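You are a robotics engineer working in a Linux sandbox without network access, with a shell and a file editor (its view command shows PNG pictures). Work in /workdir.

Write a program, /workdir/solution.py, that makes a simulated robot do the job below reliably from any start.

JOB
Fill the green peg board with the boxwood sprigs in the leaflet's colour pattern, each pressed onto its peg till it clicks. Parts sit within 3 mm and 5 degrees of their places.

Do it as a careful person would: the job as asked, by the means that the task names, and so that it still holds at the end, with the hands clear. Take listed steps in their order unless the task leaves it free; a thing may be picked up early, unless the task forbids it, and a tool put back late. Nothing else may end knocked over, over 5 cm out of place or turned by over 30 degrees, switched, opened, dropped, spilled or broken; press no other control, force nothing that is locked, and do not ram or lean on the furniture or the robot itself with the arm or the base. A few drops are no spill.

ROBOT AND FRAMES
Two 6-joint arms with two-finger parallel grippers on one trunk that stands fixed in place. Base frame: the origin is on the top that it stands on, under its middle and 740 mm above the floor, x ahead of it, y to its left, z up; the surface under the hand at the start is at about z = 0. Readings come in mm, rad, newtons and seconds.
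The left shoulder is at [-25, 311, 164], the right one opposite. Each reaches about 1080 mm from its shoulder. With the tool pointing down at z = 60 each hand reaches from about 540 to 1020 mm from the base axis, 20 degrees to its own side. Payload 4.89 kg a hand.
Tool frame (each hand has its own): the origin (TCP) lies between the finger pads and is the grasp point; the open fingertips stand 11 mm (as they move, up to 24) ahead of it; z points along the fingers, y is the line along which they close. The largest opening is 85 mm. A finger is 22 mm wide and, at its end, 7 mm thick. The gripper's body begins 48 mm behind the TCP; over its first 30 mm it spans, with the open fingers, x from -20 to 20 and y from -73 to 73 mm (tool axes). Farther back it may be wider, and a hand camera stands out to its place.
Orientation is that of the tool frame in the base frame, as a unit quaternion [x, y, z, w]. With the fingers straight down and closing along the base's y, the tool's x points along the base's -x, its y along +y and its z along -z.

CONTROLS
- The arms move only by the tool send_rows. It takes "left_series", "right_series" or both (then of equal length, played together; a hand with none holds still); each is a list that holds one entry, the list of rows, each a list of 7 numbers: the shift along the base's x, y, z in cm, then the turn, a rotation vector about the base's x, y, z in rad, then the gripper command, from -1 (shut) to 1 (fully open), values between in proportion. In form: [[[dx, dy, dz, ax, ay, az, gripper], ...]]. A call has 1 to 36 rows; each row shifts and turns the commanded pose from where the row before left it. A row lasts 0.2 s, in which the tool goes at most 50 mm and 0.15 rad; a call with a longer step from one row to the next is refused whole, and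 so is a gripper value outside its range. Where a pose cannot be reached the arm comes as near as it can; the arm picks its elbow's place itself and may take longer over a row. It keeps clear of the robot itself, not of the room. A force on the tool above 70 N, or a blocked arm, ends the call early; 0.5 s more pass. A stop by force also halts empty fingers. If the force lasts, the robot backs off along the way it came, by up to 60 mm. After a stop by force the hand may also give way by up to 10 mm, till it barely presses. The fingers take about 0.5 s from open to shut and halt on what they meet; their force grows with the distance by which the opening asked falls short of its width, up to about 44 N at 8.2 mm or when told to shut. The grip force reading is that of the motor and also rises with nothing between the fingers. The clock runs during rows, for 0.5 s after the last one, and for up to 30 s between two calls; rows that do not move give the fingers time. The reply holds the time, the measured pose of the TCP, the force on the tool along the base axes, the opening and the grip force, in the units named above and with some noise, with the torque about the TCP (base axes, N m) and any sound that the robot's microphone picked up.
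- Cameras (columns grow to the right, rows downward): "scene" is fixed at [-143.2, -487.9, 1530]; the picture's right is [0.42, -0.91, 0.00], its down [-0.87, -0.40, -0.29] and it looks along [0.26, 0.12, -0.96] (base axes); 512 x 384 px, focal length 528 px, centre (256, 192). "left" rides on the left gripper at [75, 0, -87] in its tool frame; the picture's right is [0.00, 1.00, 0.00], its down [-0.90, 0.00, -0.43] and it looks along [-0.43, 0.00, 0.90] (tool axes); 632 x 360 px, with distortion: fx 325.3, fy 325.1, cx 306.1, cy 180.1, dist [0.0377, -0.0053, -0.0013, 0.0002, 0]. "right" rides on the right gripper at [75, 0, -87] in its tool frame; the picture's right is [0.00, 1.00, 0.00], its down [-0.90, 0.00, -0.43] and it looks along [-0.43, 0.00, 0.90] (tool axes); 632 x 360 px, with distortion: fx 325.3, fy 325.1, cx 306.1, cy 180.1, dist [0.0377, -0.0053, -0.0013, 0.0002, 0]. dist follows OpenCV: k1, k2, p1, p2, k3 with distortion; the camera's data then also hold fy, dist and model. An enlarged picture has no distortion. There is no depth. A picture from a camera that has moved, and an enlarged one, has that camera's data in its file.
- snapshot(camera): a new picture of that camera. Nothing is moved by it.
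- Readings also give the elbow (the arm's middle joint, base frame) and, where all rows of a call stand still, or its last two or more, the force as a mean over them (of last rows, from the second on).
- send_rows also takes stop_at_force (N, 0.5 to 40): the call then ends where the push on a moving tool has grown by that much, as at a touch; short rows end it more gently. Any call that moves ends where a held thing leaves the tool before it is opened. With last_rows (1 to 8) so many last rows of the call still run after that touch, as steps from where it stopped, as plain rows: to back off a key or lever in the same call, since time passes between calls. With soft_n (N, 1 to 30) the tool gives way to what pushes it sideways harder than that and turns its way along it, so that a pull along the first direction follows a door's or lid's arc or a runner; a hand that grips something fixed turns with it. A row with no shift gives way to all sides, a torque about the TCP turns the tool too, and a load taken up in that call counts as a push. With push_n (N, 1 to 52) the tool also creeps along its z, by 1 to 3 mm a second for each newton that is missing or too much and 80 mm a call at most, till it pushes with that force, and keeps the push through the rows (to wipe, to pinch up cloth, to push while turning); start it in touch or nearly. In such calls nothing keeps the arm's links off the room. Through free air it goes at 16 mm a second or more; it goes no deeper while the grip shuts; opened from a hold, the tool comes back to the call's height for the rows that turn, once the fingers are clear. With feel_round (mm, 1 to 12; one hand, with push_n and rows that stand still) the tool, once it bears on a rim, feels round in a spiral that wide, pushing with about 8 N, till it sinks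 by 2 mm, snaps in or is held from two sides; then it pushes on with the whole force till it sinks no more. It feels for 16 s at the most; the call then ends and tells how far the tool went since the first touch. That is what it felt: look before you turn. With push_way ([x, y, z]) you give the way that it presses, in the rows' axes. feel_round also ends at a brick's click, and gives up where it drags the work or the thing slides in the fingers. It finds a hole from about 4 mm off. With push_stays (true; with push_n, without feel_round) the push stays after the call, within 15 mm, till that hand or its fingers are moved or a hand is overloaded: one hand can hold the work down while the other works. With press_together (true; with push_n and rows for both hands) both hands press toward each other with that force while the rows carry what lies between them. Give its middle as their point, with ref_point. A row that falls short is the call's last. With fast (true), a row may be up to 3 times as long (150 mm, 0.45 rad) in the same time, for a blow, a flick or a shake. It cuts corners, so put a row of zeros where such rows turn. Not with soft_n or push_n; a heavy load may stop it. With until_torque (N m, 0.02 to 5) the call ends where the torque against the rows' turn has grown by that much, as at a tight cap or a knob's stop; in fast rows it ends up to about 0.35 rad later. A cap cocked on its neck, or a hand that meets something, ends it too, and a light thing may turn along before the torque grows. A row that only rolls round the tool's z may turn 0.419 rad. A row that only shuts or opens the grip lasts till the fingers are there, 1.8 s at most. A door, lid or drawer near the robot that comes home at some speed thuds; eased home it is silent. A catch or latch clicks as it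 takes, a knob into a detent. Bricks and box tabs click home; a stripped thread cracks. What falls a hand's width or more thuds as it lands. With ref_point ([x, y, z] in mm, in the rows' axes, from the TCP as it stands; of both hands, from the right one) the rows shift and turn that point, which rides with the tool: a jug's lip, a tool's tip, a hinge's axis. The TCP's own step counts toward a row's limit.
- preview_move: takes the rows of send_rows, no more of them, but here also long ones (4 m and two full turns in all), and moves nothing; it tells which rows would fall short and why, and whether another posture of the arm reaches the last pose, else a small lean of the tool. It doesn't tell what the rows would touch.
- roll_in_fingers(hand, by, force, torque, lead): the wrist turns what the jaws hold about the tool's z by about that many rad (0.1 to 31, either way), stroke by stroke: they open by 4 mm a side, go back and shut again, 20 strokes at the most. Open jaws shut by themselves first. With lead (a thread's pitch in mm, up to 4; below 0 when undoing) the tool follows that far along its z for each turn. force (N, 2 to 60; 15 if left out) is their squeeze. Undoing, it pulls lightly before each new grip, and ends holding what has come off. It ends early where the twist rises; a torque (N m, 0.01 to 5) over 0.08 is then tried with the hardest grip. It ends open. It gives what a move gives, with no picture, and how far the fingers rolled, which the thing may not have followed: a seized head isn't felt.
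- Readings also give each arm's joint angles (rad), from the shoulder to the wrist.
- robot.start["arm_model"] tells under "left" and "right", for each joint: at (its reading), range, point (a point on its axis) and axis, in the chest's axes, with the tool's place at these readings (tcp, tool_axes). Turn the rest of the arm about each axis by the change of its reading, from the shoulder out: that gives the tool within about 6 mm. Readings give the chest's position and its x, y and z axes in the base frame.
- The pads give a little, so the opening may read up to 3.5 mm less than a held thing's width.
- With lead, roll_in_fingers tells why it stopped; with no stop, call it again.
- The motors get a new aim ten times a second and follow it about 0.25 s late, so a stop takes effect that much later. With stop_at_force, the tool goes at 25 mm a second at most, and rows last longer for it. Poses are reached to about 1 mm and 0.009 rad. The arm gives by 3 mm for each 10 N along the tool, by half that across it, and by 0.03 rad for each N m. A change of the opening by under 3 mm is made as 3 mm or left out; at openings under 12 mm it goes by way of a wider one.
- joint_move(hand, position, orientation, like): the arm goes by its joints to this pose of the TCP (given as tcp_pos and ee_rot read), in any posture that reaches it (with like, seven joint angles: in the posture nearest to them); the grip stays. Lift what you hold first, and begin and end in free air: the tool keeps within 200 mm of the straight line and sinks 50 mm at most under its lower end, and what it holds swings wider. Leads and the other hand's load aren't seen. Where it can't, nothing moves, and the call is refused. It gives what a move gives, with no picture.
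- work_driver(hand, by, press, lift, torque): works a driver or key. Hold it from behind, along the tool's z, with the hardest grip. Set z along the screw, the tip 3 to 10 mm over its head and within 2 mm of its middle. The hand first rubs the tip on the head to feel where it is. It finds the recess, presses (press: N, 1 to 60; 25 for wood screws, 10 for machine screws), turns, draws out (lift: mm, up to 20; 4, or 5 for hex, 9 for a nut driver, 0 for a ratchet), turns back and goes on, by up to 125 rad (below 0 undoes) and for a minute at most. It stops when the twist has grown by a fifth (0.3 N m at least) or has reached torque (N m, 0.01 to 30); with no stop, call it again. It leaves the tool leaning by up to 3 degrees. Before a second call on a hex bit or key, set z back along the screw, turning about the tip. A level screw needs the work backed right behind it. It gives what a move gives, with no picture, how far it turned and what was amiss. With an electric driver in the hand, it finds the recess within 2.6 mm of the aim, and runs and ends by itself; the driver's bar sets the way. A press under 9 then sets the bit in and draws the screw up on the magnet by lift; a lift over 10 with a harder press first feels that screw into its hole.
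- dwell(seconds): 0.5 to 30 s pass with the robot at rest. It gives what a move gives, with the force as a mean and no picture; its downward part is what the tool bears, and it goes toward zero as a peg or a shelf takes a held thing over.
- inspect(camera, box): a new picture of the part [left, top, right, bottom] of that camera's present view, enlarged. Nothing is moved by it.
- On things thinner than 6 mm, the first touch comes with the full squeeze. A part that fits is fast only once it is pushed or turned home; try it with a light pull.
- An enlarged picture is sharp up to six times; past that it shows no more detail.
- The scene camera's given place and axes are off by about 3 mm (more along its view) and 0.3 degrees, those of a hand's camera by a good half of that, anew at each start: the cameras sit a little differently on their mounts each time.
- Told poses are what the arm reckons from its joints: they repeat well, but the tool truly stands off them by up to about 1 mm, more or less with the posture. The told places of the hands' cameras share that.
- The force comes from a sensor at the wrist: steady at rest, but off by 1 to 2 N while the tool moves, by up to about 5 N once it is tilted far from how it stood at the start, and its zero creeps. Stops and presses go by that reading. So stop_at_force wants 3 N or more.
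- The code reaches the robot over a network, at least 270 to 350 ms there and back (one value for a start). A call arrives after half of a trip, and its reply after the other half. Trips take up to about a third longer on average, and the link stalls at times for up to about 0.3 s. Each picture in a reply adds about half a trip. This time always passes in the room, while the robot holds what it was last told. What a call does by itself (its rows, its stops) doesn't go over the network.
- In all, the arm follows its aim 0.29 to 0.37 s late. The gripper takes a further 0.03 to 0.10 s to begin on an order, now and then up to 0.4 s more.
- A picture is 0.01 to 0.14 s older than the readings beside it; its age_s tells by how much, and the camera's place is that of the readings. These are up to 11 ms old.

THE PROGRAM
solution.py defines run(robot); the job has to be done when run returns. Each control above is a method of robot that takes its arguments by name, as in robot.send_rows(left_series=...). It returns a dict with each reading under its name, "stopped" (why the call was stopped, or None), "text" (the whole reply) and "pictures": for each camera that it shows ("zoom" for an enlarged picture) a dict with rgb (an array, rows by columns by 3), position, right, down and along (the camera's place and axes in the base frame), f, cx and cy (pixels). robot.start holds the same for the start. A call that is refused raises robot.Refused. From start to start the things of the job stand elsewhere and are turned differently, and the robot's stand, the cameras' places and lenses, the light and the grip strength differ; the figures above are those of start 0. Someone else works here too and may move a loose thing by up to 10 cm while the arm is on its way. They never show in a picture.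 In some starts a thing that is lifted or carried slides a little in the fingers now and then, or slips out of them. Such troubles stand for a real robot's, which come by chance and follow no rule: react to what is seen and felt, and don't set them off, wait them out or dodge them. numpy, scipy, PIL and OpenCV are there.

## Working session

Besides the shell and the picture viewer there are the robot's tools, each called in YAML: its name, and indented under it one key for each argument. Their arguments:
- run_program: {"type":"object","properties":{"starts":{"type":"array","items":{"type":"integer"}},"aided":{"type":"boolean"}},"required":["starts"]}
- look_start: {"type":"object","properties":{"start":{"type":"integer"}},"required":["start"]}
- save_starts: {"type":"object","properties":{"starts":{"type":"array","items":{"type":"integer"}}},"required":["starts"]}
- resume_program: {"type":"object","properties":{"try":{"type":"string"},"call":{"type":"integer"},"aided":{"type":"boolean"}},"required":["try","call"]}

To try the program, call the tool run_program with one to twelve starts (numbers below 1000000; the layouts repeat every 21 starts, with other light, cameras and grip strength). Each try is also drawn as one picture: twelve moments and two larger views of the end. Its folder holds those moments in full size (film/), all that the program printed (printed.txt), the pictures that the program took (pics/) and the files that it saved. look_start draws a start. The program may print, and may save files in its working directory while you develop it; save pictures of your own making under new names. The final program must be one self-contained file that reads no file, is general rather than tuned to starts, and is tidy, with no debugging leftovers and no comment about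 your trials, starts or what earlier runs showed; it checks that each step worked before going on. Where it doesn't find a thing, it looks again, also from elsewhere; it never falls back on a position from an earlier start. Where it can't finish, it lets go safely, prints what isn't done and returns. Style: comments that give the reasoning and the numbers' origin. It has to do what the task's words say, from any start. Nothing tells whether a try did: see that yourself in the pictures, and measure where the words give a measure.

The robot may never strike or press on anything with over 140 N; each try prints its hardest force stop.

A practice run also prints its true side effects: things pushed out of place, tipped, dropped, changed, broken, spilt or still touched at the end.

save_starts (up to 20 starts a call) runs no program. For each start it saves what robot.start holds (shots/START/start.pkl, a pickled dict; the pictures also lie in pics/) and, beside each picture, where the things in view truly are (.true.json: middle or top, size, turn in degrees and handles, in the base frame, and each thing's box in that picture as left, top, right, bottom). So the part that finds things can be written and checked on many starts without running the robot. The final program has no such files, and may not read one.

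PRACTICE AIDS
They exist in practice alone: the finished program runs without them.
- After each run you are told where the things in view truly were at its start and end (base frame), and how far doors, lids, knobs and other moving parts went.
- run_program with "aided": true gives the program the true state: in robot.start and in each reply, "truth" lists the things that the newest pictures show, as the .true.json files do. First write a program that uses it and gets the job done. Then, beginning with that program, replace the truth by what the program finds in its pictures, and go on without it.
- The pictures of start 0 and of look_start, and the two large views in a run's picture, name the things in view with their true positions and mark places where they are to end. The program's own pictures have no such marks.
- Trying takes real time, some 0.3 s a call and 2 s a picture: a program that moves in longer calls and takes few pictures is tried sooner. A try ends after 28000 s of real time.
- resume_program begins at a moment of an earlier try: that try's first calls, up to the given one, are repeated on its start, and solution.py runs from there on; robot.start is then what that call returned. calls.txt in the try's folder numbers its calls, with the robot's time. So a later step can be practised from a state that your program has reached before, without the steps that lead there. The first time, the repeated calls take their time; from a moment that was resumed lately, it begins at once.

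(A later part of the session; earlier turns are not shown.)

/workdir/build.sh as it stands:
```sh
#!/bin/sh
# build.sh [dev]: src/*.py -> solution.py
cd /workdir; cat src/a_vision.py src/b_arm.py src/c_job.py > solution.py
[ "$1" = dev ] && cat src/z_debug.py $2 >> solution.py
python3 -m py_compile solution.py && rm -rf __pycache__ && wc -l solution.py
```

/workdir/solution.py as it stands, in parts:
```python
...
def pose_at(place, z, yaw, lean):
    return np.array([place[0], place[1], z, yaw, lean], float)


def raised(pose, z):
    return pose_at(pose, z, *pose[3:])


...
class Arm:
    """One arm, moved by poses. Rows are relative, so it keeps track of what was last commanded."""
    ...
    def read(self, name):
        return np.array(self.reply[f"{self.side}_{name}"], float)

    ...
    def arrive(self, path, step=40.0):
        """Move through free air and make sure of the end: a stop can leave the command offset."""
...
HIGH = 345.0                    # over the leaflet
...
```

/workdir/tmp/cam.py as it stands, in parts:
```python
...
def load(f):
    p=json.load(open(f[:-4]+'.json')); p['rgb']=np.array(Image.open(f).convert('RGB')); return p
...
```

run_program:
  starts: [65,68,70,63]

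```text
start 65: the program ran to its end; ended at 918 s after 495 calls; force stops 0; side effects: none; picture: runs/026_start65/film.png
truly, at the start (base frame, mm): boxwood sprig middle [447.0, -633.0, 23.0], turned -68.0 degrees; boxwood sprig middle [662.0, -758.0, 23.0], turned 71.0 degrees; boxwood sprig middle [468.0, 56.0, 23.0], turned -57.0 degrees; boxwood sprig middle [344.0, -630.0, 23.0], turned 23.0 degrees; boxwood sprig middle [264.0, -710.0, 23.0], turned -118.0 degrees; boxwood sprig middle [374.0, -3.0, 23.0], turned 172.0 degrees; boxwood sprig middle [600.0, -602.0, 23.0], turned 107.0 degrees; boxwood sprig middle [169.0, -749.0, 23.0], turned 84.0 degrees; boxwood sprig middle [279.0, -795.0, 23.0], turned 146.0 degrees; boxwood sprig middle [432.0, -715.0, 23.0], turned 76.0 degrees; boxwood sprig middle [344.0, -710.0, 23.0], turned 144.0 degrees; boxwood sprig middle [134.0, -523.0, 23.0], turned -16.0 degrees; boxwood sprig middle [390.0, -262.0, 23.0], turned 11.0 degrees; boxwood sprig middle [439.0, -790.0, 23.0], turned 88.0 degrees; boxwood sprig middle [236.0, -630.0, 23.0], turned 157.0 degrees; boxwood sprig middle [278.0, -234.0, 23.0], turned -89.0 degrees
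truly, at the end (base frame, mm): boxwood sprig middle [223.0, -478.0, 39.0], turned -53.0 degrees; boxwood sprig middle [411.0, -533.0, 39.0], turned 83.0 degrees; boxwood sprig middle [317.0, -534.0, 39.0], turned -125.0 degrees; boxwood sprig middle [222.0, -421.0, 39.0], turned 61.0 degrees; boxwood sprig middle [316.0, -420.0, 39.0], turned -61.0 degrees; boxwood sprig middle [269.0, -449.0, 39.0], turned 112.0 degrees; boxwood sprig middle [362.0, -391.0, 39.0], turned 87.0 degrees; boxwood sprig middle [411.0, -476.0, 39.0], turned 145.0 degrees; boxwood sprig middle [317.0, -477.0, 39.0], turned -166.0 degrees; boxwood sprig middle [268.0, -392.0, 39.0], turned 125.0 degrees; boxwood sprig middle [409.0, -362.0, 39.0], turned -160.0 degrees; boxwood sprig middle [364.0, -505.0, 39.0], turned 29.0 degrees; boxwood sprig middle [363.0, -448.0, 39.0], turned -18.0 degrees; boxwood sprig middle [270.0, -506.0, 39.0], turned 111.0 degrees; boxwood sprig middle [410.0, -419.0, 39.0], turned -152.0 degrees; boxwood sprig middle [315.0, -363.0, 39.0], turned 157.0 degrees

start 68: the program ran to its end; ended at 905 s after 481 calls; force stops 0; side effects: none; picture: runs/026_start68/film.png
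truly, at the start (base frame, mm): boxwood sprig middle [467.0, -572.0, 23.0], turned -174.0 degrees; boxwood sprig middle [434.0, -663.0, 23.0], turned -167.0 degrees; boxwood sprig middle [80.0, -306.0, 23.0], turned -87.0 degrees; boxwood sprig middle [350.0, -580.0, 23.0], turned 0.0 degrees; boxwood sprig middle [247.0, -688.0, 23.0], turned -23.0 degrees; boxwood sprig middle [383.0, -181.0, 23.0], turned -70.0 degrees; boxwood sprig middle [333.0, -670.0, 23.0], turned 74.0 degrees; boxwood sprig middle [291.0, -789.0, 23.0], turned 11.0 degrees; boxwood sprig middle [554.0, -626.0, 23.0], turned 134.0 degrees; boxwood sprig middle [567.0, -779.0, 23.0], turned -2.0 degrees; boxwood sprig middle [143.0, -669.0, 23.0], turned -155.0 degrees; boxwood sprig middle [93.0, -781.0, 23.0], turned 101.0 degrees; boxwood sprig middle [284.0, -51.0, 23.0], turned -26.0 degrees; boxwood sprig middle [388.0, -809.0, 23.0], turned -4.0 degrees; boxwood sprig middle [221.0, -595.0, 23.0], turned -178.0 degrees; boxwood sprig middle [186.0, -29.0, 23.0], turned -70.0 degrees
truly, at the end (base frame, mm): boxwood sprig middle [202.0, -481.0, 39.0], turned -85.0 degrees; boxwood sprig middle [296.0, -482.0, 39.0], turned -149.0 degrees; boxwood sprig middle [392.0, -313.0, 39.0], turned -151.0 degrees; boxwood sprig middle [204.0, -367.0, 39.0], turned 49.0 degrees; boxwood sprig middle [297.0, -425.0, 39.0], turned 31.0 degrees; boxwood sprig middle [250.0, -396.0, 39.0], turned -96.0 degrees; boxwood sprig middle [298.0, -368.0, 39.0], turned 129.0 degrees; boxwood sprig middle [299.0, -311.0, 39.0], turned 94.0 degrees; boxwood sprig middle [344.0, -454.0, 39.0], turned 149.0 degrees; boxwood sprig middle [250.0, -453.0, 39.0], turned 84.0 degrees; boxwood sprig middle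 [392.0, -370.0, 39.0], turned -76.0 degrees; boxwood sprig middle [345.0, -340.0, 39.0], turned -157.0 degrees; boxwood sprig middle [344.0, -397.0, 39.0], turned -77.0 degrees; boxwood sprig middle [251.0, -339.0, 39.0], turned 69.0 degrees; boxwood sprig middle [391.0, -427.0, 39.0], turned -133.0 degrees; boxwood sprig middle [203.0, -424.0, 39.0], turned -139.0 degrees

start 70: the program ran to its end; ended at 1141 s after 999 calls; force stops 0; side effects: none; picture: runs/026_start70/film.png
truly, at the start (base frame, mm): boxwood sprig middle [504.0, -430.0, 23.0], turned -177.0 degrees; boxwood sprig middle [425.0, -591.0, 23.0], turned 162.0 degrees; boxwood sprig middle [122.0, 202.0, 23.0], turned -126.0 degrees; boxwood sprig middle [344.0, -430.0, 23.0], turned 23.0 degrees; boxwood sprig middle [434.0, -425.0, 23.0], turned -4.0 degrees; boxwood sprig middle [310.0, -15.0, 23.0], turned -152.0 degrees; boxwood sprig middle [456.0, -510.0, 23.0], turned -167.0 degrees; boxwood sprig middle [637.0, -440.0, 23.0], turned -5.0 degrees; boxwood sprig middle [344.0, -594.0, 23.0], turned -31.0 degrees; boxwood sprig middle [658.0, -548.0, 23.0], turned -35.0 degrees; boxwood sprig middle [244.0, -550.0, 23.0], turned 132.0 degrees; boxwood sprig middle [163.0, -546.0, 23.0], turned 171.0 degrees; boxwood sprig middle [590.0, 127.0, 23.0], turned 138.0 degrees; boxwood sprig middle [561.0, -563.0, 23.0], turned 129.0 degrees; boxwood sprig middle [224.0, -442.0, 23.0], turned 160.0 degrees; boxwood sprig middle [153.0, 20.0, 23.0], turned 20.0 degrees
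truly, at the end (base frame, mm): boxwood sprig middle [230.0, -329.0, 39.0], turned -145.0 degrees; boxwood sprig middle [229.0, -158.0, 39.0], turned -113.0 degrees; boxwood sprig middle [122.0, 202.0, 23.0], turned -126.0 degrees; boxwood sprig middle [229.0, -272.0, 39.0], turned 66.0 degrees; boxwood sprig middle [276.0, -186.0, 39.0], turned 45.0 degrees; boxwood sprig middle [276.0, -243.0, 39.0], turned -168.0 degrees; boxwood sprig middle [370.0, -300.0, 39.0], turned -133.0 degrees; boxwood sprig middle [417.0, -271.0, 39.0], turned -8.0 degrees; boxwood sprig middle [276.0, -300.0, 39.0], turned 30.0 degrees; boxwood sprig middle [370.0, -186.0, 39.0], turned 13.0 degrees; boxwood sprig middle [323.0, -158.0, 39.0], turned -149.0 degrees; boxwood sprig middle [323.0, -215.0, 39.0], turned -97.0 degrees; boxwood sprig middle [370.0, -243.0, 39.0], turned 138.0 degrees; boxwood sprig middle [323.0, -272.0, 39.0], turned 175.0 degrees; boxwood sprig middle [417.0, -214.0, 39.0], turned -162.0 degrees; boxwood sprig middle [324.0, -329.0, 39.0], turned -41.0 degrees

start 63: the program ran to its end; ended at 879 s after 519 calls; force stops 0; side effects: none; picture: runs/026_start63/film.png
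truly, at the start (base frame, mm): boxwood sprig middle [515.0, -553.0, 23.0], turned -155.0 degrees; boxwood sprig middle [438.0, -662.0, 23.0], turned 134.0 degrees; boxwood sprig middle [421.0, -29.0, 23.0], turned -145.0 degrees; boxwood sprig middle [344.0, -530.0, 23.0], turned 23.0 degrees; boxwood sprig middle [324.0, -613.0, 23.0], turned -97.0 degrees; boxwood sprig middle [314.0, 53.0, 23.0], turned -164.0 degrees; boxwood sprig middle [431.0, -546.0, 23.0], turned -56.0 degrees; boxwood sprig middle [228.0, -661.0, 23.0], turned 84.0 degrees; boxwood sprig middle [352.0, -722.0, 23.0], turned -30.0 degrees; boxwood sprig middle [551.0, -633.0, 23.0], turned 165.0 degrees; boxwood sprig middle [154.0, -565.0, 23.0], turned -143.0 degrees; boxwood sprig middle [98.0, -727.0, 23.0], turned 40.0 degrees; boxwood sprig middle [191.0, -30.0, 23.0], turned 21.0 degrees; boxwood sprig middle [633.0, -656.0, 23.0], turned -64.0 degrees; boxwood sprig middle [247.0, -557.0, 23.0], turned 160.0 degrees; boxwood sprig middle [552.0, 12.0, 23.0], turned 63.0 degrees
truly, at the end (base frame, mm): boxwood sprig middle [419.0, -308.0, 39.0], turned -120.0 degrees; boxwood sprig middle [324.0, -422.0, 39.0], turned 165.0 degrees; boxwood sprig middle [418.0, -365.0, 39.0], turned 177.0 degrees; boxwood sprig middle [230.0, -365.0, 39.0], turned 63.0 degrees; boxwood sprig middle [277.0, -393.0, 39.0], turned -56.0 degrees; boxwood sprig middle [278.0, -336.0, 39.0], turned 153.0 degrees; boxwood sprig middle [324.0, -365.0, 39.0], turned -27.0 degrees; boxwood sprig middle [418.0, -422.0, 39.0], turned 139.0 degrees; boxwood sprig middle [372.0, -280.0, 39.0], turned 50.0 degrees; boxwood sprig middle [325.0, -308.0, 39.0], turned -148.0 degrees; boxwood sprig middle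 [419.0, -251.0, 39.0], turned -62.0 degrees; boxwood sprig middle [371.0, -394.0, 39.0], turned 126.0 degrees; boxwood sprig middle [372.0, -337.0, 39.0], turned -37.0 degrees; boxwood sprig middle [278.0, -279.0, 39.0], turned 19.0 degrees; boxwood sprig middle [325.0, -251.0, 39.0], turned -134.0 degrees; boxwood sprig middle [230.0, -422.0, 39.0], turned -55.0 degrees
```

```bash
cd /workdir; python3 tmp/sum.py -q runs/026_* | cut -c1-420
```

```text
== runs/026_start63
 Board(  ([ 324.3 , -343.81]), yaw= (-0.0006136989204236248)) Leaflet(  ([ 507.14, -274.02]), yaw= (0.0072489209053679905)) mount [ 0.6 -4.23 -2.59] [-0.19 -0.08 0.02] ggggywygyygywygggg n=18 
fill 13: Lyellow[ 352. -720.] Tfail STAND_UP S[[ 276. -732.8 24. ] tilt 48 az 180] Lyellow[ 325. -612.] T lean0.00 dev [-0.69 0.77] probes1(0.1,0.3) snap@7.2
 CHECK_BOARD
 REAL 577 cpu 14
== runs/026_start65
 Board(  ([ 322.97, -445.35]), yaw= (0.00032697383092398363)) Leaflet(  ([ 496.42, -307.23]), yaw= (-0.11255172236183662)) mount [-0.43 -3.51 1.3 ] [-0.14 0.05 0.04] ggggywygyygywygggg n=18 
 CHECK_BOARD
 REAL 598 cpu 12
== runs/026_start68
 Board(  ([ 295.07, -394.12]), yaw= (-0.006178549496509001)) Leaflet(  ([ 463.32, -311.55]), yaw= (0.013824913476236128)) mount [ 0.26 -1.42 1.66] [-0.15 -0.01 -0.01] ggggywygyygywygggg n=18  FIND_BOARD_AGAIN
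 CHECK_BOARD
 REAL 593 cpu 11
== runs/026_start70
 Board(  ([ 323.52, -244.99]), yaw= (-0.005456419581791765)) Leaflet(  ([ 504.88, -168.04]), yaw= (0.0041088436448538344)) mount [-1.71 -1.69 1.62] [-0.25 -0.03 -0. ] ggggywygyygywygggg n=18 
fill 10: LFalse green[122. 202.] Lgreen[153. 19.] T lean0.00 dev [-0. -0.] probes1(0.4,-0.4) snap@7.7
fill 0: LFalse green[122. 202.] LFalse green[122. 202.] LFalse green[122. 202.] GATHER S[]
 CHECK_BOARD
fill 0: LFalse green[124. 202.] LFalse green[124. 202.] LFalse green[124. 202.] LFalse green[124. 202.] GATHER S[]
 CHECK_BOARD
 Not done: 1 of the 18 pegs have no sprig.
 REAL 736 cpu 28
```

```bash
cd /workdir; python3 tmp/sum.py runs/026_start65 | cut -c1-200; grep -n -A45 "> look_closely green\[122" runs/026_start70/printed.txt | head -90 | cut -c1-220
```

```text
== runs/026_start65
 Board(  ([ 322.97, -445.35]), yaw= (0.00032697383092398363)) Leaflet(  ([ 496.42, -307.23]), yaw= (-0.11255172236183662)) mount [-0.43 -3.51 1.3 ] [-0.14 0.05 0.04] ggggywygyygywygggg n=18 
fill 12: Lwhite[371. -5.] T lean0.00 dev [0.14 0.15] probes1(-1.0,-0.3) snap@13.8
fill 5: Lwhite[ 388. -264.] T lean0.00 dev [-0.82 -0.27] probes1(0.1,-0.1) snap@15.2
fill 11: Lyellow[ 432. -717.] T lean0.00 dev [-1.22 -1.31] probes1(0.5,0.4) snap@6.9
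fill 13: Lyellow[ 440. -791.] T lean0.00 dev [-1.1 -0.56] probes1(0.3,0.2) snap@17.8
fill 8: Lyellow[ 264. -710.] T lean0.00 dev [ 0.22 -0.07] probes1(0.6,-0.2) snap@8.2
fill 9: Lyellow[ 279. -796.] T lean0.00 dev [ 0.11 -0.06] probes1(-0.4,-0.5) snap@9.2
fill 4: Lyellow[ 601. -601.] T PUT Lyellow[ 577.96 -620.03] T lean0.00 dev [-1.34 -0.35] probes1(0.4,0.3) snap@15.0
fill 6: Lyellow[ 132. -522.] T PUT Lyellow[ 239.46 -721.16] T lean0.00 dev [-1.6 0.11] probes1(0.0,0.5) snap@7.3
fill 15: Lgreen[ 342.46 -630.16] T lean0.49 dev [-0.17 0.02] probes2(2.3,-0.3) snap@16.7
fill 16: Lgreen[ 447. -634.] T lean0.26 dev [-0.29 -0.92] probes2(2.0,0.7) snap@14.7
fill 14: Lgreen[545. -32.] T lean0.26 dev [0. 0.] probes2(3.3,-0.1) snap@17.1
fill 17: Lgreen[ 277. -234.] T lean0.26 dev [-0. 0.] probes2(2.0,-0.3) snap@7.1
fill 7: Lgreen[ 348. -104.] T lean0.00 dev [-1.1 -0.23] probes1(-0.5,0.2) snap@16.2
fill 10: Lgreen[467. 56.] T lean0.00 dev [-0. 0.75] probes1(-0.4,0.7) snap@16.4
fill 1: Lgreen[ 235. -631.] T lean0.00 dev [-0.03 0.04] probes1(0.2,0.5) snap@15.5
fill 2: Lgreen[ 168.46 -749.16] T lean0.00 dev [-0.18 0.31] probes1(0.0,0.1) snap@15.7
fill 0: Lgreen[ 343. -710.] T lean0.00 dev [-1.36 -0.45] probes1(0.3,-0.3) snap@10.7
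fill 3: Lgreen[ 662. -758.] T PUT Lgreen[ 600.11 -682.17] T lean0.00 dev [-1.16 0.44] probes1(0.8,-0.3) snap@15.2
 CHECK_BOARD
 REAL 598 cpu 12
461:      > look_closely green[122. 202.] s=0.79 f=0
462-         #302 preview (row 14: the arm would meet the other arm; short by 29.0 mm and 0.035 rad; no clear postur
463-         #303 preview (row 16: the arm would meet the other arm; short by 27.0 mm and 0.0 rad; no clear posture 
464-         #304 preview (row 14: the arm would meet the other arm; short by 4.0 mm and 0.0 rad; no clear posture r
465-         #305 preview (row 16: the arm would meet the other arm; short by 3.0 mm and 0.0 rad; no clear posture r
466-         #306 preview (row 28: the arm would meet the other arm; short by 36.0 mm and 0.0 rad; no clear posture 
467-         #307 preview (row 27: the arm would meet the other arm; short by 38.0 mm and 0.087 rad; no clear postur
468-         #308 preview (row 14: the arm would meet the other arm; short by 27.0 mm and 0.0 rad; no clear posture 
469-         #309 preview (row 15: the arm would meet the other arm; short by 8.0 mm and 0.0 rad; no clear posture r
470-         #310 preview (row 15: the arm would meet the other arm; short by 28.0 mm and 0.0 rad; no clear posture 
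471-         #311 preview (row 15: the arm would meet the other arm; short by 9.0 mm and 0.0 rad; no clear posture r
472-         #312 preview (row 27: the arm would meet the other arm; short by 7.0 mm and 0.017 rad; no clear posture
473-         #313 preview (row 27: the arm would meet the other arm; short by 42.0 mm and 0.0 rad; no clear posture 
474-         #314 preview (row 14: the arm would meet the other arm; short by 6.0 mm and 0.017 rad; no clear posture
475-         #315 preview (row 17: the arm would meet the other arm; short by 15.0 mm and 0.0 rad; no clear posture 
476-         #316 preview (row 15: the arm would meet the other arm; short by 6.0 mm and 0.017 rad; no clear posture
477-         #317 preview (row 17: the arm would meet the other arm; short by 15.0 mm and 0.0 rad; no clear posture 
478-         #318 preview (row 28: the arm would meet the other arm; short by 25.0 mm and 0.0 rad; no clear posture 
479-         #319 preview (row 27: the arm would meet the other arm; short by 31.0 mm and 0.087 rad; no clear postur
480-         #320 preview (row 14: the arm would meet the other arm; short by 16.0 mm and 0.017 rad; no clear postur
481-         #321 preview (row 16: the arm would meet the other arm; short by 22.0 mm and 0.0 rad; no clear posture 
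482-         #322 preview (row 14: the arm would meet the other arm; short by 13.0 mm and 0.017 rad; no clear postur
483-         #323 preview (row 17: the arm would meet the other arm; short by 22.0 mm and 0.0 rad; no clear posture 
484-         #324 preview (row 27: the arm would meet the other arm; short by 31.0 mm and 0.0 rad; no clear posture 
485-         #325 preview (row 26: the arm would meet the other arm; short by 47.0 mm and 0.035 rad; no clear postur
486-         #326 preview (row 15: the arm would meet the other arm; short by 27.0 mm and 0.087 rad; no clear postur
487-         #327 preview (row 17: the arm would meet the other arm; short by 14.0 mm and 0.0 rad; no clear posture 
488-         #328 preview (row 15: the arm would meet the other arm; short by 3.0 mm and 0.017 rad; no clear posture
489-         #329 preview (row 18: the arm would meet the other arm; short by 14.0 mm and 0.0 rad; no clear posture 
490-         #330 preview (row 29: the arm would meet the other arm; short by 24.0 mm and 0.0 rad; no clear posture 
491-         #331 preview (row 27: the arm would meet the other arm; short by 47.0 mm and 0.175 rad; no clear postur
492-         #332 preview (row 14: the arm would meet the other arm; short by 13.0 mm and 0.035 rad; no clear postur
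493-         #333 preview (row 16: the arm would meet the other arm; short by 10.0 mm and 0.035 rad; no clear postur
494-         #334 preview (row 15: the arm would meet the other arm; short by 14.0 mm and 0.035 rad; no clear postur
495-         #335 preview (row 16: the arm would meet the other arm; short by 9.0 mm and 0.017 rad; no clear posture
496-         #336 preview (row 26: the arm would meet the other arm; short by 11.0 mm and 0.0 rad; no clear posture 
497-         #337 preview (row 25: the arm would meet the other arm; short by 37.0 mm and 0.0 rad; no clear posture 
498-         #338 preview (row 15: the arm would meet the other arm; short by 11.0 mm and 0.052 rad; no clear postur
499-         #339 preview (row 17: the arm would meet the other arm; short by 13.0 mm and 0.0 rad; no clear posture 
500-         #340 preview (row 16: the arm would meet the other arm; short by 11.0 mm and 0.052 rad; no clear postur
501-         #341 preview (row 18: the arm would meet the other arm; short by 12.0 mm and 0.0 rad; no clear posture 
502-         #342 preview (row 29: the arm would meet the other arm; short by 21.0 mm and 0.0 rad; no clear posture 
503-         #343 preview (row 27: the arm would meet the other arm; short by 47.0 mm and 0.227 rad; no clear postur
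504-         #344 preview (row 14: the arm would meet the other arm; short by 22.0 mm and 0.017 rad; no clear postur
505-         #345 preview (row 16: the arm would meet the other arm; short by 23.0 mm and 0.017 rad; no clear postur
506-         #346 preview (row 15: the arm would meet the other arm; short by 22.0 mm and 0.017 rad; no clear postur
--
772:      > look_closely green[122. 202.] s=0.79 f=1
773-         #512 preview (row 18: the arm would meet the other arm; short by 13.0 mm and 0.052 rad; no clear postur
774-         #513 preview (row 19: the arm would meet the other arm; short by 15.0 mm and 0.0 rad; no clear posture 
775-         #514 preview (row 18: the arm would meet the other arm; short by 10.0 mm and 0.035 rad; no clear postur
776-         #515 preview (row 19: the arm would meet the other arm; short by 14.0 mm and 0.0 rad; no clear posture 
777-         #516 preview (row 27: the arm would meet the other arm; short by 24.0 mm and 0.0 rad; no clear posture 
778-         #517 preview (row 26: the arm would meet the other arm; short by 46.0 mm and 0.175 rad; no clear postur
779-         #518 preview (row 17: the arm would meet the other arm; short by 9.0 mm and 0.017 rad; no clear posture
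780-         #519 preview (row 18: the arm would meet the other arm; short by 15.0 mm and 0.0 rad; no clear posture 
781-         #520 preview (row 18: the arm would meet the other arm; short by 10.0 mm and 0.017 rad; no clear postur
782-         #521 preview (row 19: the arm would meet the other arm; short by 14.0 mm and 0.0 rad; no clear posture 
783-         #522 preview (row 26: the arm would meet the other arm; short by 25.0 mm and 0.0 rad; no clear posture 
784-         #523 preview (row 26: the arm would meet the other arm; short by 29.0 mm and 0.087 rad; no clear postur
785-         #524 preview (row 18: the arm would meet the other arm; short by 6.0 mm and 0.035 rad; no clear posture
786-         #525 preview (row 19: the arm would meet the other arm; short by 13.0 mm and 0.0 rad; no clear posture 
787-         #526 preview (row 19: the arm would meet the other arm; short by 8.0 mm and 0.035 rad; no clear posture
788-         #527 preview (row 20: the arm would meet the other arm; short by 12.0 mm and 0.0 rad; no clear posture 
789-         #528 preview (row 27: the arm would meet the other arm; short by 23.0 mm and 0.0 rad; no clear posture 
790-         #529 preview (row 26: the arm would meet the other arm; short by 46.0 mm and 0.209 rad; no clear postur
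791-         #530 preview (row 17: the arm would meet the other arm; short by 27.0 mm and 0.035 rad; no clear postur
792-         #531 preview (row 18: the arm would meet the other arm; short by 27.0 mm and 0.0 rad; no clear posture 
793-         #532 preview (row 17: the arm would meet the other arm; short by 3.0 mm and 0.0 rad; no clear posture r
794-         #533 preview (row 17: the arm would meet the other arm; short by 4.0 mm and 0.0 rad; no clear posture r
795-         #534 preview (row 33: the arm would meet the other arm; short by 27.0 mm and 0.0 rad; no clear posture 
796-         #535 preview (row 26: the arm would meet the other arm; short by 36.0 mm and 0.087 rad; no clear postur
797-         #536 preview (row 16: the arm would meet the other arm; short by 13.0 mm and 0.0 rad; no clear posture 
798-         #537 preview (row 16: the arm would meet the other arm; short by 6.0 mm and 0.0 rad; no clear posture r
799-         #538 preview (row 16: the arm would meet the other arm; short by 10.0 mm and 0.0 rad; no clear posture 
800-         #539 preview (row 17: the arm would meet the other arm; short by 6.0 mm and 0.0 rad; no clear posture r
801-         #540 preview (row 32: the arm would meet the other arm; short by 7.0 mm and 0.017 rad; no clear posture
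802-         #541 preview (row 26: the arm would meet the other arm; short by 42.0 mm and 0.0 rad; no clear posture 
803-         #542 preview (row 16: the arm would meet the other arm; short by 14.0 mm and 0.0 rad; no clear posture 
804-         #543 preview (row 17: the arm would meet the other arm; short by 23.0 mm and 0.0 rad; no clear posture 
805-         #544 preview (row 16: the arm would meet the other arm; short by 12.0 mm and 0.0 rad; no clear posture 
806-         #545 preview (row 18: the arm would meet the other arm; short by 23.0 mm and 0.0 rad; no clear posture 
807-         #546 preview (row 32: the arm would meet the other arm; short by 23.0 mm and 0.0 rad; no clear posture 
808-         #547 preview (row 25: the arm would meet the other arm; short by 46.0 mm and 0.035 rad; no clear postur
809-         #548 preview (row 16: the arm would meet the other arm; short by 9.0 mm and 0.017 rad; no clear posture
810-         #549 preview (row 16: the arm would meet the other arm; short by 9.0 mm and 0.017 rad; no clear posture
811-         #550 preview (row 17: the arm would meet the other arm; short by 11.0 mm and 0.017 rad; no clear postur
812-         #551 preview (row 17: the arm would meet the other arm; short by 10.0 mm and 0.017 rad; no clear postur
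813-         #552 preview (row 31: the arm would meet the other arm; short by 11.0 mm and 0.0 rad; no clear posture 
814-         #553 preview (row 24: the arm would meet the other arm; short by 35.0 mm and 0.0 rad; no clear posture 
```

View /workdir/runs/026_start70/film.png

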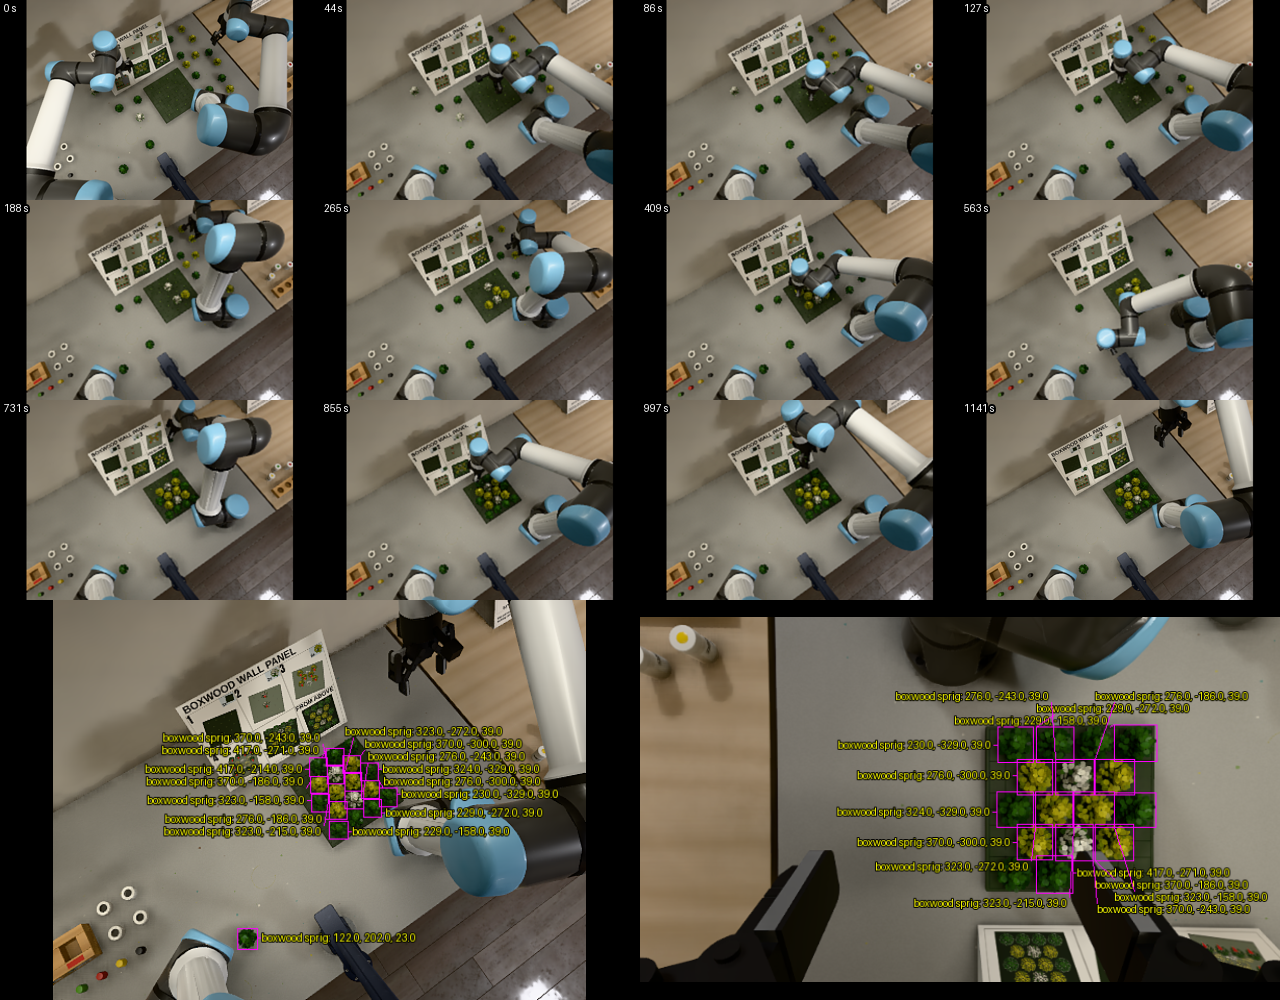

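```bash
cd /workdir; ls runs/026_start70/pics | head -30; cat tmp/cov.py; python3 - <<'E'
import pickle,numpy as np
t=pickle.load(open('data/truth.pkl','rb'))
print(type(t), list(t)[:3] if isinstance(t,dict) else len(t))
k=list(t)[0]; print(t[k] if not isinstance(t[k],(list,dict)) else str(t[k])[:600])
E
```

```text
000_left.json
000_left.png
000_right.json
000_right.png
000_scene.json
000_scene.png
006_right.json
006_right.png
010_right.json
010_right.png
015_right.json
015_right.png
019_right.json
019_right.png
023_right.json
023_right.png
026_right.json
026_right.png
030_right.json
030_right.png
033_right.json
033_right.png
037_right.json
037_right.png
040_right.json
040_right.png
044_right.json
044_right.png
047_right.json
047_right.png
import sys; sys.path.insert(0,'/workdir')
import pickle
from solution import *
from PIL import Image
np.set_printoptions(suppress=True,precision=2,linewidth=170)
class R: pass
def mk(s):
    r=R(); r.start=pickle.load(open(f'/workdir/shots/{s}/start.pkl','rb')); return Job(r)
J=mk(0); P0=J.robot.start['pictures']['right']
def view(pose):
    tcp,turn=tool_frame(pose); p=dict(P0); p['position']=tcp+turn.apply(CAMERA)
    p['right']=turn.apply([0,1,0]);p['down']=turn.apply([-0.903,0,-0.43]);p['along']=turn.apply([-0.43,0,0.903])
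    return View(p,np.ones(3),np.zeros(6))
def segd(a,b,c,d):
    # distance from segments eye(a)->points(b) to segment c-d, sampled
    best=np.full(b.shape[:-1],1e9)
    for t in np.linspace(0,1,12):
        q=c+(d-c)*t; u=b-a; k=np.clip(((q-a)*u).sum(-1)/(u*u).sum(-1),0,1); best=np.minimum(best,np.linalg.norm(a+u*k[...,None]-q,axis=-1))
    return best
G=grid_round((350,-280),660,10); PT=at_height(G,16)
def cover(pose,L):
    v=view(pose); ok=v.shows(PT)&~L.hides(v.eye,PT)
    b=J.arm.balls(pose)
    if b is None: return None
    tcp,turn=tool_frame(pose); wrist=tcp-242*turn.apply([0,0,1]); sw=J.arm.bearing(wrist)-np.arcsin(134/J.arm.radius(wrist))
    fe=b[0][-1]; sh=np.r_[J.arm.base,164]; d=fe-sh; D=np.linalg.norm(d); a=(425**2-392**2+D*D)/(2*D); h=np.sqrt(max(425**2-a*a,0))
    side=np.r_[heading(sw+np.pi/2),0]; n=np.cross(d/D,side); n*=np.sign(n[2]); el=sh+a*d/D+h*n
    for c,e,r in ((np.r_[J.arm.base,0],sh+(0,0,50),75),(sh,sh+138*side,70),(sh+138*side,el+138*side,60),(np.zeros(3),np.array([0,0,900.]),30),(np.array([30,0,0.]),np.array([30,0,80.]),50)):
        ok&=segd(v.eye,PT,c,e)>r
    ok&=np.linalg.norm(G-v.eye[:2],axis=-1)<1.1*(v.eye[2]-16)
    return ndimage.binary_erosion(ok,iterations=3)
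LS=[Leaflet(np.array(p),y) for p,y in (((503,-170.),0),((465,-310.),0),((505,-370.),0))]
def region(L): return (G[...,0]>40)&(G[...,0]<690)&(G[...,1]>-860)&(G[...,1]<300)&(np.linalg.norm(G-J.arm.base,axis=-1)>115)&(np.linalg.norm(G,axis=-1)>110)&(L.distance(PT)>30)&(np.linalg.norm(G-J.arm.base,axis=-1)<860)
def show(sets):
    rows=[]
    for poses in sets:
        t=[]
        for L in LS:
            J.leaflet=L; J.table=list(L.footprint()); c=np.zeros(G.shape[:2])
            for p in poses:
                pose=J.survey_pose(*p)
                if not J.is_clear(pose): print('not clear',p,L.place); continue
                c+=cover(pose,L)
            im=np.where(region(L)[...,None],np.array([[255,0,0],[255,220,0],[0,200,0],[0,100,0]])[np.minimum(c,3).astype(int)],255)
            t.append(im[::-1,::-1][25:105])
        rows.append(np.hstack(t))
    im=np.vstack(rows).astype(np.uint8); Image.fromarray(im).resize((im.shape[1]*4,im.shape[0]*4),0).save('/workdir/tmp/a.png')
if __name__=='__main__': show([SURVEYS[0],SURVEYS[1],SURVEYS[0]+SURVEYS[1]])
<class 'dict'> [0, 1, 2]
[{'name': 'boxwood sprig', 'centre': [515.0, -553.0, 23.0], 'size': [50.0, 50.0, 46.0], 'yaw': -155.0, 'tilt': 0, 'foot_top_z': [0.0, 46.0]}, {'name': 'boxwood sprig', 'centre': [438.0, -662.0, 23.0], 'size': [50.0, 50.0, 46.0], 'yaw': 134.0, 'tilt': 0, 'foot_top_z': [0.0, 46.0]}, {'name': 'boxwood sprig', 'centre': [421.0, -29.0, 23.0], 'size': [50.0, 50.0, 46.0], 'yaw': -145.0, 'tilt': 0, 'foot_top_z': [0.0, 46.0]}, {'name': 'boxwood sprig', 'centre': [344.0, -530.0, 23.0], 'size': [50.0, 50.0, 46.0], 'yaw': 23.0, 'tilt': 0, 'foot_top_z': [0.0, 46.0]}, {'name': 'boxwood sprig', 'centre': [32
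```

```bash
cd /workdir; python3 - <<'E'
import pickle,numpy as np
from PIL import Image
t=pickle.load(open('data/truth.pkl','rb'))
P=[(k,)+tuple(x['centre'][:2]) for k in t for x in t[k] if x['name']=='boxwood sprig']
P=np.array(P); print(len(P))
print(P[np.argsort(-P[:,2])[:14]])
print(set(x['name'] for k in t for x in t[k]))
ims=[Image.open(f'runs/026_start70/pics/{n}.png').convert('RGB') for n in ('026_right','030_right','033_right','000_left')]
W=Image.new('RGB',(1264,720))
for i,im in enumerate(ims): W.paste(im,((i%2)*632,(i//2)*360))
W.save('tmp/a.png')
E
```

```text
349
[[  7. 122. 202.]
 [  0.  81. 131.]
 [  7. 590. 127.]
 [  4. 497. 125.]
 [ 10. 251.  78.]
 [  7. 421.  57.]
 [  2. 468.  56.]
 [  0. 314.  53.]
 [ 10. 331.  44.]
 [  5. 292.  38.]
 [  3. 159.  37.]
 [ 12. 319.  22.]
 [  7. 153.  20.]
 [  4. 343.  17.]]
{'peg board', 'fabric paint jar', 'boxwood leaflet', 'coupling ring', 'piping nozzle', 'bottle holder', 'boxwood sprig'}
```

View /workdir/tmp/a.png

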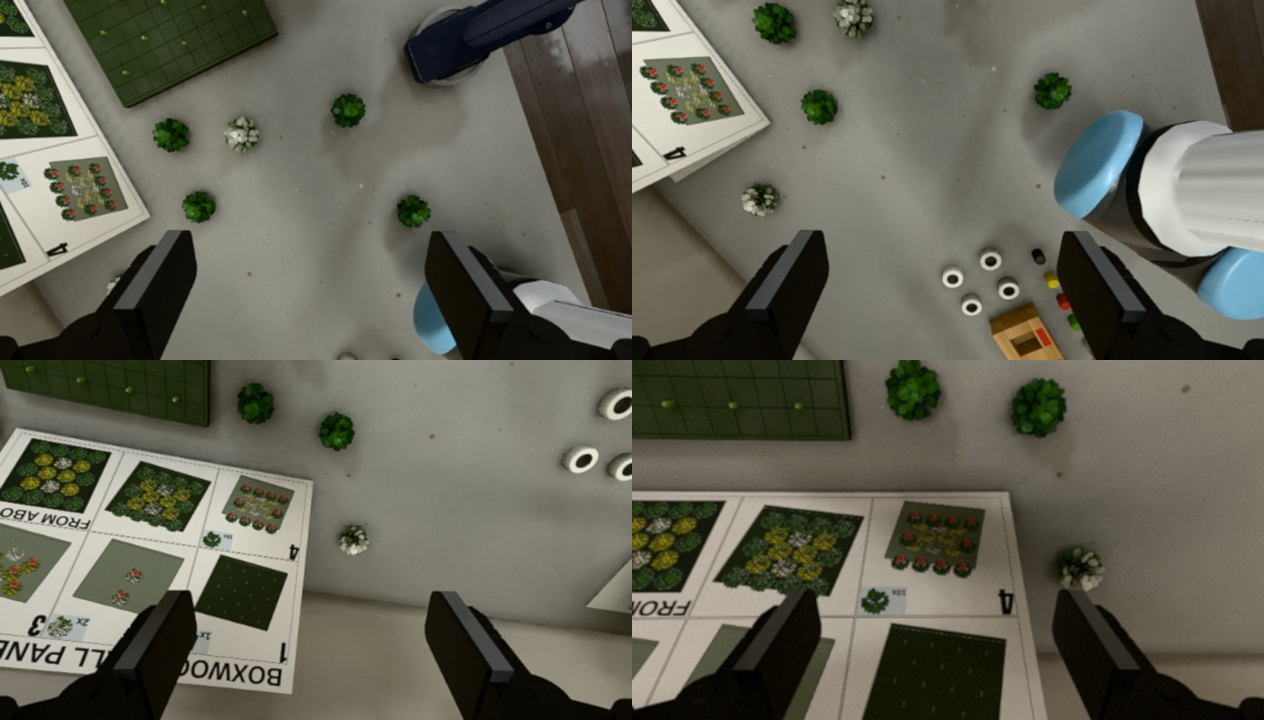

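```bash
cd /workdir; ls shots | tr '\n' ' '; python3 - <<'E'
import pickle,numpy as np,glob
for s in range(21):
    try: d=pickle.load(open(f'shots/{s}/start.pkl','rb'))
    except Exception as e: print(s,e); continue
    print(s,np.round(d['left_tcp_pos']),np.round(d['left_elbow']),np.round(d['right_tcp_pos']))
E
cat > tmp/x7.py <<'E'
def run(robot):
    left=Arm(robot,'left')
    parked = pose_at(left.base + (340, 30), HIGH, 0, 0)
    print(left.arrive([raised(left.pose, HIGH), parked]))
    # look to the left
    for yaw,lean in ((0.8,-0.3),(1.57,-0.5),(2.2,-0.5)):
        print(left.arrive([pose_at(parked,HIGH,yaw,lean)]), left.read('joint angles'))
        robot.snapshot(camera='left')
E
./build.sh; cat tmp/x7.py >> solution.py
```

```text
0 1 10 11 12 13 14 15 16 17 18 19 2 20 3 4 5 6 7 8 9 0 [470. -68. 268.] [162. 332. 567.] [ 208. -918.  274.]
1 [475. -19. 246.] [144. 355. 575.] [ 208. -912.  313.]
2 [473. -43. 261.] [153. 344. 572.] [ 208. -919.  296.]
3 [383. -62. 296.] [110. 364. 582.] [ 207. -924.  268.]
4 [472. -51. 260.] [156. 340. 570.] [ 208. -921.  332.]
5 [608. -33. 261.] [239. 314. 535.] [ 208. -912.  297.]
6 [471. -59. 241.] [163. 333. 567.] [ 208. -915.  242.]
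7 [473. -43. 270.] [152. 345. 572.] [ 208. -917.  256.]
8 [562. -16. 328.] [195. 336. 558.] [ 208. -912.  258.]
9 [383. -65. 311.] [111. 363. 582.] [ 207. -924.  315.]
10 [383. -60. 317.] [108. 366. 583.] [ 392. -508.  325.]
11 [466. -92. 327.] [169. 320. 563.] [ 208. -925.  303.]
12 [ 551. -100.  251.] [228. 290. 532.] [ 329. -503.  338.]
13 [469. -71. 274.] [163. 330. 567.] [ 208. -915.  334.]
14 [386. -45. 302.] [101. 374. 585.] [ 207. -924.  264.]
15 [604. -25. 270.] [232. 320. 540.] [ 208. -913.  342.]
16 [474.  -5. 276.] [133. 365. 579.] [ 207. -923.  337.]
17 [388. -24. 348.] [ 89. 387. 587.] [ 351. -892.  304.]
18 [468. -80. 347.] [165. 327. 565.] [ 395. -488.  272.]
19 [471. -54. 293.] [154. 341. 571.] [ 208. -924.  251.]
20 [465. -94. 290.] [170. 319. 562.] [ 208. -912.  314.]
1345 solution.py
```

run_program:
  starts: [7,2,5]
  aided: true

```text
start 7: the program ran to its end; ended at 13 s after 7 calls; force stops 0; side effects: none; picture: runs/027_start7/film.png
truly, at the start (base frame, mm): boxwood sprig middle [504.0, -430.0, 23.0], turned -177.0 degrees; boxwood sprig middle [425.0, -591.0, 23.0], turned 162.0 degrees; boxwood sprig middle [122.0, 202.0, 23.0], turned -126.0 degrees; boxwood sprig middle [344.0, -430.0, 23.0], turned 23.0 degrees; boxwood sprig middle [434.0, -424.0, 23.0], turned -4.0 degrees; boxwood sprig middle [310.0, -15.0, 23.0], turned -152.0 degrees; boxwood sprig middle [456.0, -510.0, 23.0], turned -167.0 degrees; boxwood sprig middle [638.0, -440.0, 23.0], turned -5.0 degrees; boxwood sprig middle [344.0, -593.0, 23.0], turned -30.0 degrees; boxwood sprig middle [658.0, -548.0, 23.0], turned -35.0 degrees; boxwood sprig middle [590.0, 127.0, 23.0], turned 138.0 degrees; boxwood sprig middle [561.0, -563.0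, 23.0], turned 129.0 degrees; boxwood sprig middle [153.0, 20.0, 23.0], turned 20.0 degrees; boxwood sprig middle [421.0, 57.0, 23.0], turned 12.0 degrees; boxwood sprig middle [405.0, -57.0, 23.0], turned 171.0 degrees; boxwood leaflet middle [599.0, -170.0, 133.0], turned -90.0 degrees
truly, at the end (base frame, mm): boxwood sprig middle [504.0, -430.0, 23.0], turned -177.0 degrees; boxwood sprig middle [425.0, -591.0, 23.0], turned 162.0 degrees; boxwood sprig middle [122.0, 202.0, 23.0], turned -126.0 degrees; boxwood sprig middle [344.0, -430.0, 23.0], turned 23.0 degrees; boxwood sprig middle [434.0, -424.0, 23.0], turned -4.0 degrees; boxwood sprig middle [310.0, -15.0, 23.0], turned -152.0 degrees; boxwood sprig middle [456.0, -510.0, 23.0], turned -167.0 degrees; boxwood sprig middle [638.0, -440.0, 23.0], turned -5.0 degrees; boxwood sprig middle [344.0, -593.0, 23.0], turned -30.0 degrees; boxwood sprig middle [658.0, -548.0, 23.0], turned -35.0 degrees; boxwood sprig middle [590.0, 127.0, 23.0], turned 138.0 degrees; boxwood sprig middle [561.0, -563.0, 23.0], turned 129.0 degrees; boxwood sprig middle [153.0, 20.0, 23.0], turned 20.0 degrees; boxwood sprig middle [421.0, 57.0, 23.0], turned 12.0 degrees; boxwood sprig middle [405.0, -57.0, 23.0], turned 171.0 degrees; fabric paint jar middle [114.0, -860.0, 24.0], turned -95.0 degrees
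True
True [-0.4   -0.555  0.     1.915  1.641  1.688  0.386]
True [-0.127 -0.393  0.     1.827  1.504  2.068  1.428]
True [-0.164 -0.211  0.     1.628  1.175  2.012  2.093]

start 2: the program ran to its end; ended at 14 s after 7 calls; force stops 0; side effects: none; picture: runs/027_start2/film.png
truly, at the start (base frame, mm): boxwood sprig middle [447.0, -633.0, 23.0], turned -68.0 degrees; boxwood sprig middle [662.0, -758.0, 23.0], turned 71.0 degrees; boxwood sprig middle [468.0, 56.0, 23.0], turned -57.0 degrees; boxwood sprig middle [344.0, -630.0, 23.0], turned 23.0 degrees; boxwood sprig middle [264.0, -710.0, 23.0], turned -118.0 degrees; boxwood sprig middle [374.0, -3.0, 23.0], turned 172.0 degrees; boxwood sprig middle [600.0, -602.0, 23.0], turned 107.0 degrees; boxwood sprig middle [169.0, -749.0, 23.0], turned 84.0 degrees; boxwood sprig middle [279.0, -795.0, 23.0], turned 146.0 degrees; boxwood sprig middle [432.0, -715.0, 23.0], turned 76.0 degrees; boxwood sprig middle [344.0, -710.0, 23.0], turned 144.0 degrees; boxwood sprig middle [390.0, -262.0, 23.0], turned 11.0 degrees; boxwood sprig middle [439.0, -790.0, 23.0], turned 88.0 degrees; boxwood sprig middle [236.0, -630.0, 23.0], turned 157.0 degrees; boxwood sprig middle [349.0, -104.0, 23.0], turned -169.0 degrees; boxwood sprig middle [278.0, -234.0, 23.0], turned -89.0 degrees
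truly, at the end (base frame, mm): boxwood sprig middle [447.0, -633.0, 23.0], turned -68.0 degrees; boxwood sprig middle [662.0, -758.0, 23.0], turned 71.0 degrees; boxwood sprig middle [468.0, 56.0, 23.0], turned -57.0 degrees; boxwood sprig middle [344.0, -630.0, 23.0], turned 23.0 degrees; boxwood sprig middle [264.0, -710.0, 23.0], turned -118.0 degrees; boxwood sprig middle [374.0, -3.0, 23.0], turned 172.0 degrees; boxwood sprig middle [600.0, -602.0, 23.0], turned 107.0 degrees; boxwood sprig middle [169.0, -749.0, 23.0], turned 84.0 degrees; boxwood sprig middle [279.0, -795.0, 23.0], turned 146.0 degrees; boxwood sprig middle [432.0, -715.0, 23.0], turned 76.0 degrees; boxwood sprig middle [344.0, -710.0, 23.0], turned 144.0 degrees; boxwood sprig middle [390.0, -262.0, 23.0], turned 11.0 degrees; boxwood sprig middle [439.0, -790.0, 23.0], turned 88.0 degrees; boxwood sprig middle [236.0, -630.0, 23.0], turned 157.0 degrees; boxwood sprig middle [349.0, -104.0, 23.0], turned -169.0 degrees; boxwood sprig middle [278.0, -234.0, 23.0], turned -89.0 degrees
True
True [-0.403 -0.552  0.     1.911  1.634  1.682  0.382]
True [-0.127 -0.393  0.     1.829  1.506  2.07   1.424]
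True [-0.161 -0.213  0.     1.628  1.176  2.016  2.096]

start 5: the program ran to its end; ended at 14 s after 7 calls; force stops 0; side effects: none; picture: runs/027_start5/film.png
truly, at the start (base frame, mm): boxwood sprig middle [467.0, -572.0, 23.0], turned -174.0 degrees; boxwood sprig middle [434.0, -663.0, 23.0], turned -167.0 degrees; boxwood sprig middle [80.0, -306.0, 23.0], turned -87.0 degrees; boxwood sprig middle [350.0, -580.0, 23.0], turned 0.0 degrees; boxwood sprig middle [246.0, -688.0, 23.0], turned -23.0 degrees; boxwood sprig middle [383.0, -181.0, 23.0], turned -70.0 degrees; boxwood sprig middle [333.0, -671.0, 23.0], turned 74.0 degrees; boxwood sprig middle [290.0, -789.0, 23.0], turned 11.0 degrees; boxwood sprig middle [553.0, -627.0, 23.0], turned 134.0 degrees; boxwood sprig middle [566.0, -780.0, 23.0], turned -2.0 degrees; boxwood sprig middle [143.0, -669.0, 23.0], turned -155.0 degrees; boxwood sprig middle [93.0, -781.0, 23.0], turned 101.0 degrees; boxwood sprig middle [284.0, -51.0, 23.0], turned -26.0 degrees; boxwood sprig middle [387.0, -809.0, 23.0], turned -4.0 degrees; boxwood sprig middle [221.0, -596.0, 23.0], turned -178.0 degrees; boxwood sprig middle [186.0, -29.0, 23.0], turned -70.0 degrees
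truly, at the end (base frame, mm): boxwood sprig middle [467.0, -572.0, 23.0], turned -174.0 degrees; boxwood sprig middle [434.0, -663.0, 23.0], turned -167.0 degrees; boxwood sprig middle [80.0, -306.0, 23.0], turned -87.0 degrees; boxwood sprig middle [350.0, -580.0, 23.0], turned 0.0 degrees; boxwood sprig middle [246.0, -688.0, 23.0], turned -23.0 degrees; boxwood sprig middle [383.0, -181.0, 23.0], turned -70.0 degrees; boxwood sprig middle [333.0, -671.0, 23.0], turned 74.0 degrees; boxwood sprig middle [290.0, -789.0, 23.0], turned 11.0 degrees; boxwood sprig middle [553.0, -627.0, 23.0], turned 134.0 degrees; boxwood sprig middle [566.0, -780.0, 23.0], turned -2.0 degrees; boxwood sprig middle [143.0, -669.0, 23.0], turned -155.0 degrees; boxwood sprig middle [93.0, -781.0, 23.0], turned 101.0 degrees; boxwood sprig middle [284.0, -51.0, 23.0], turned -26.0 degrees; boxwood sprig middle [387.0, -809.0, 23.0], turned -4.0 degrees; boxwood sprig middle [221.0, -596.0, 23.0], turned -178.0 degrees; boxwood sprig middle [186.0, -29.0, 23.0], turned -70.0 degrees
True
True [-0.401 -0.553  0.     1.913  1.637  1.684  0.384]
True [-0.127 -0.394  0.     1.831  1.51   2.068  1.424]
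True [-0.164 -0.213  0.     1.628  1.176  2.012  2.091]
```

```bash
cd /workdir; python3 - <<'E'
import glob
from PIL import Image
W=Image.new('RGB',(3*474,3*270))
for r,s in enumerate((7,2,5)):
    fs=sorted(glob.glob(f'runs/027_start{s}/pics/00[1-9]_left.png'))
    for c,f in enumerate(fs[:3]): W.paste(Image.open(f).convert('RGB').resize((474,270)).rotate(180),(c*474,r*270))
W.save('tmp/a.png')
E
```

```text
(no output)
```

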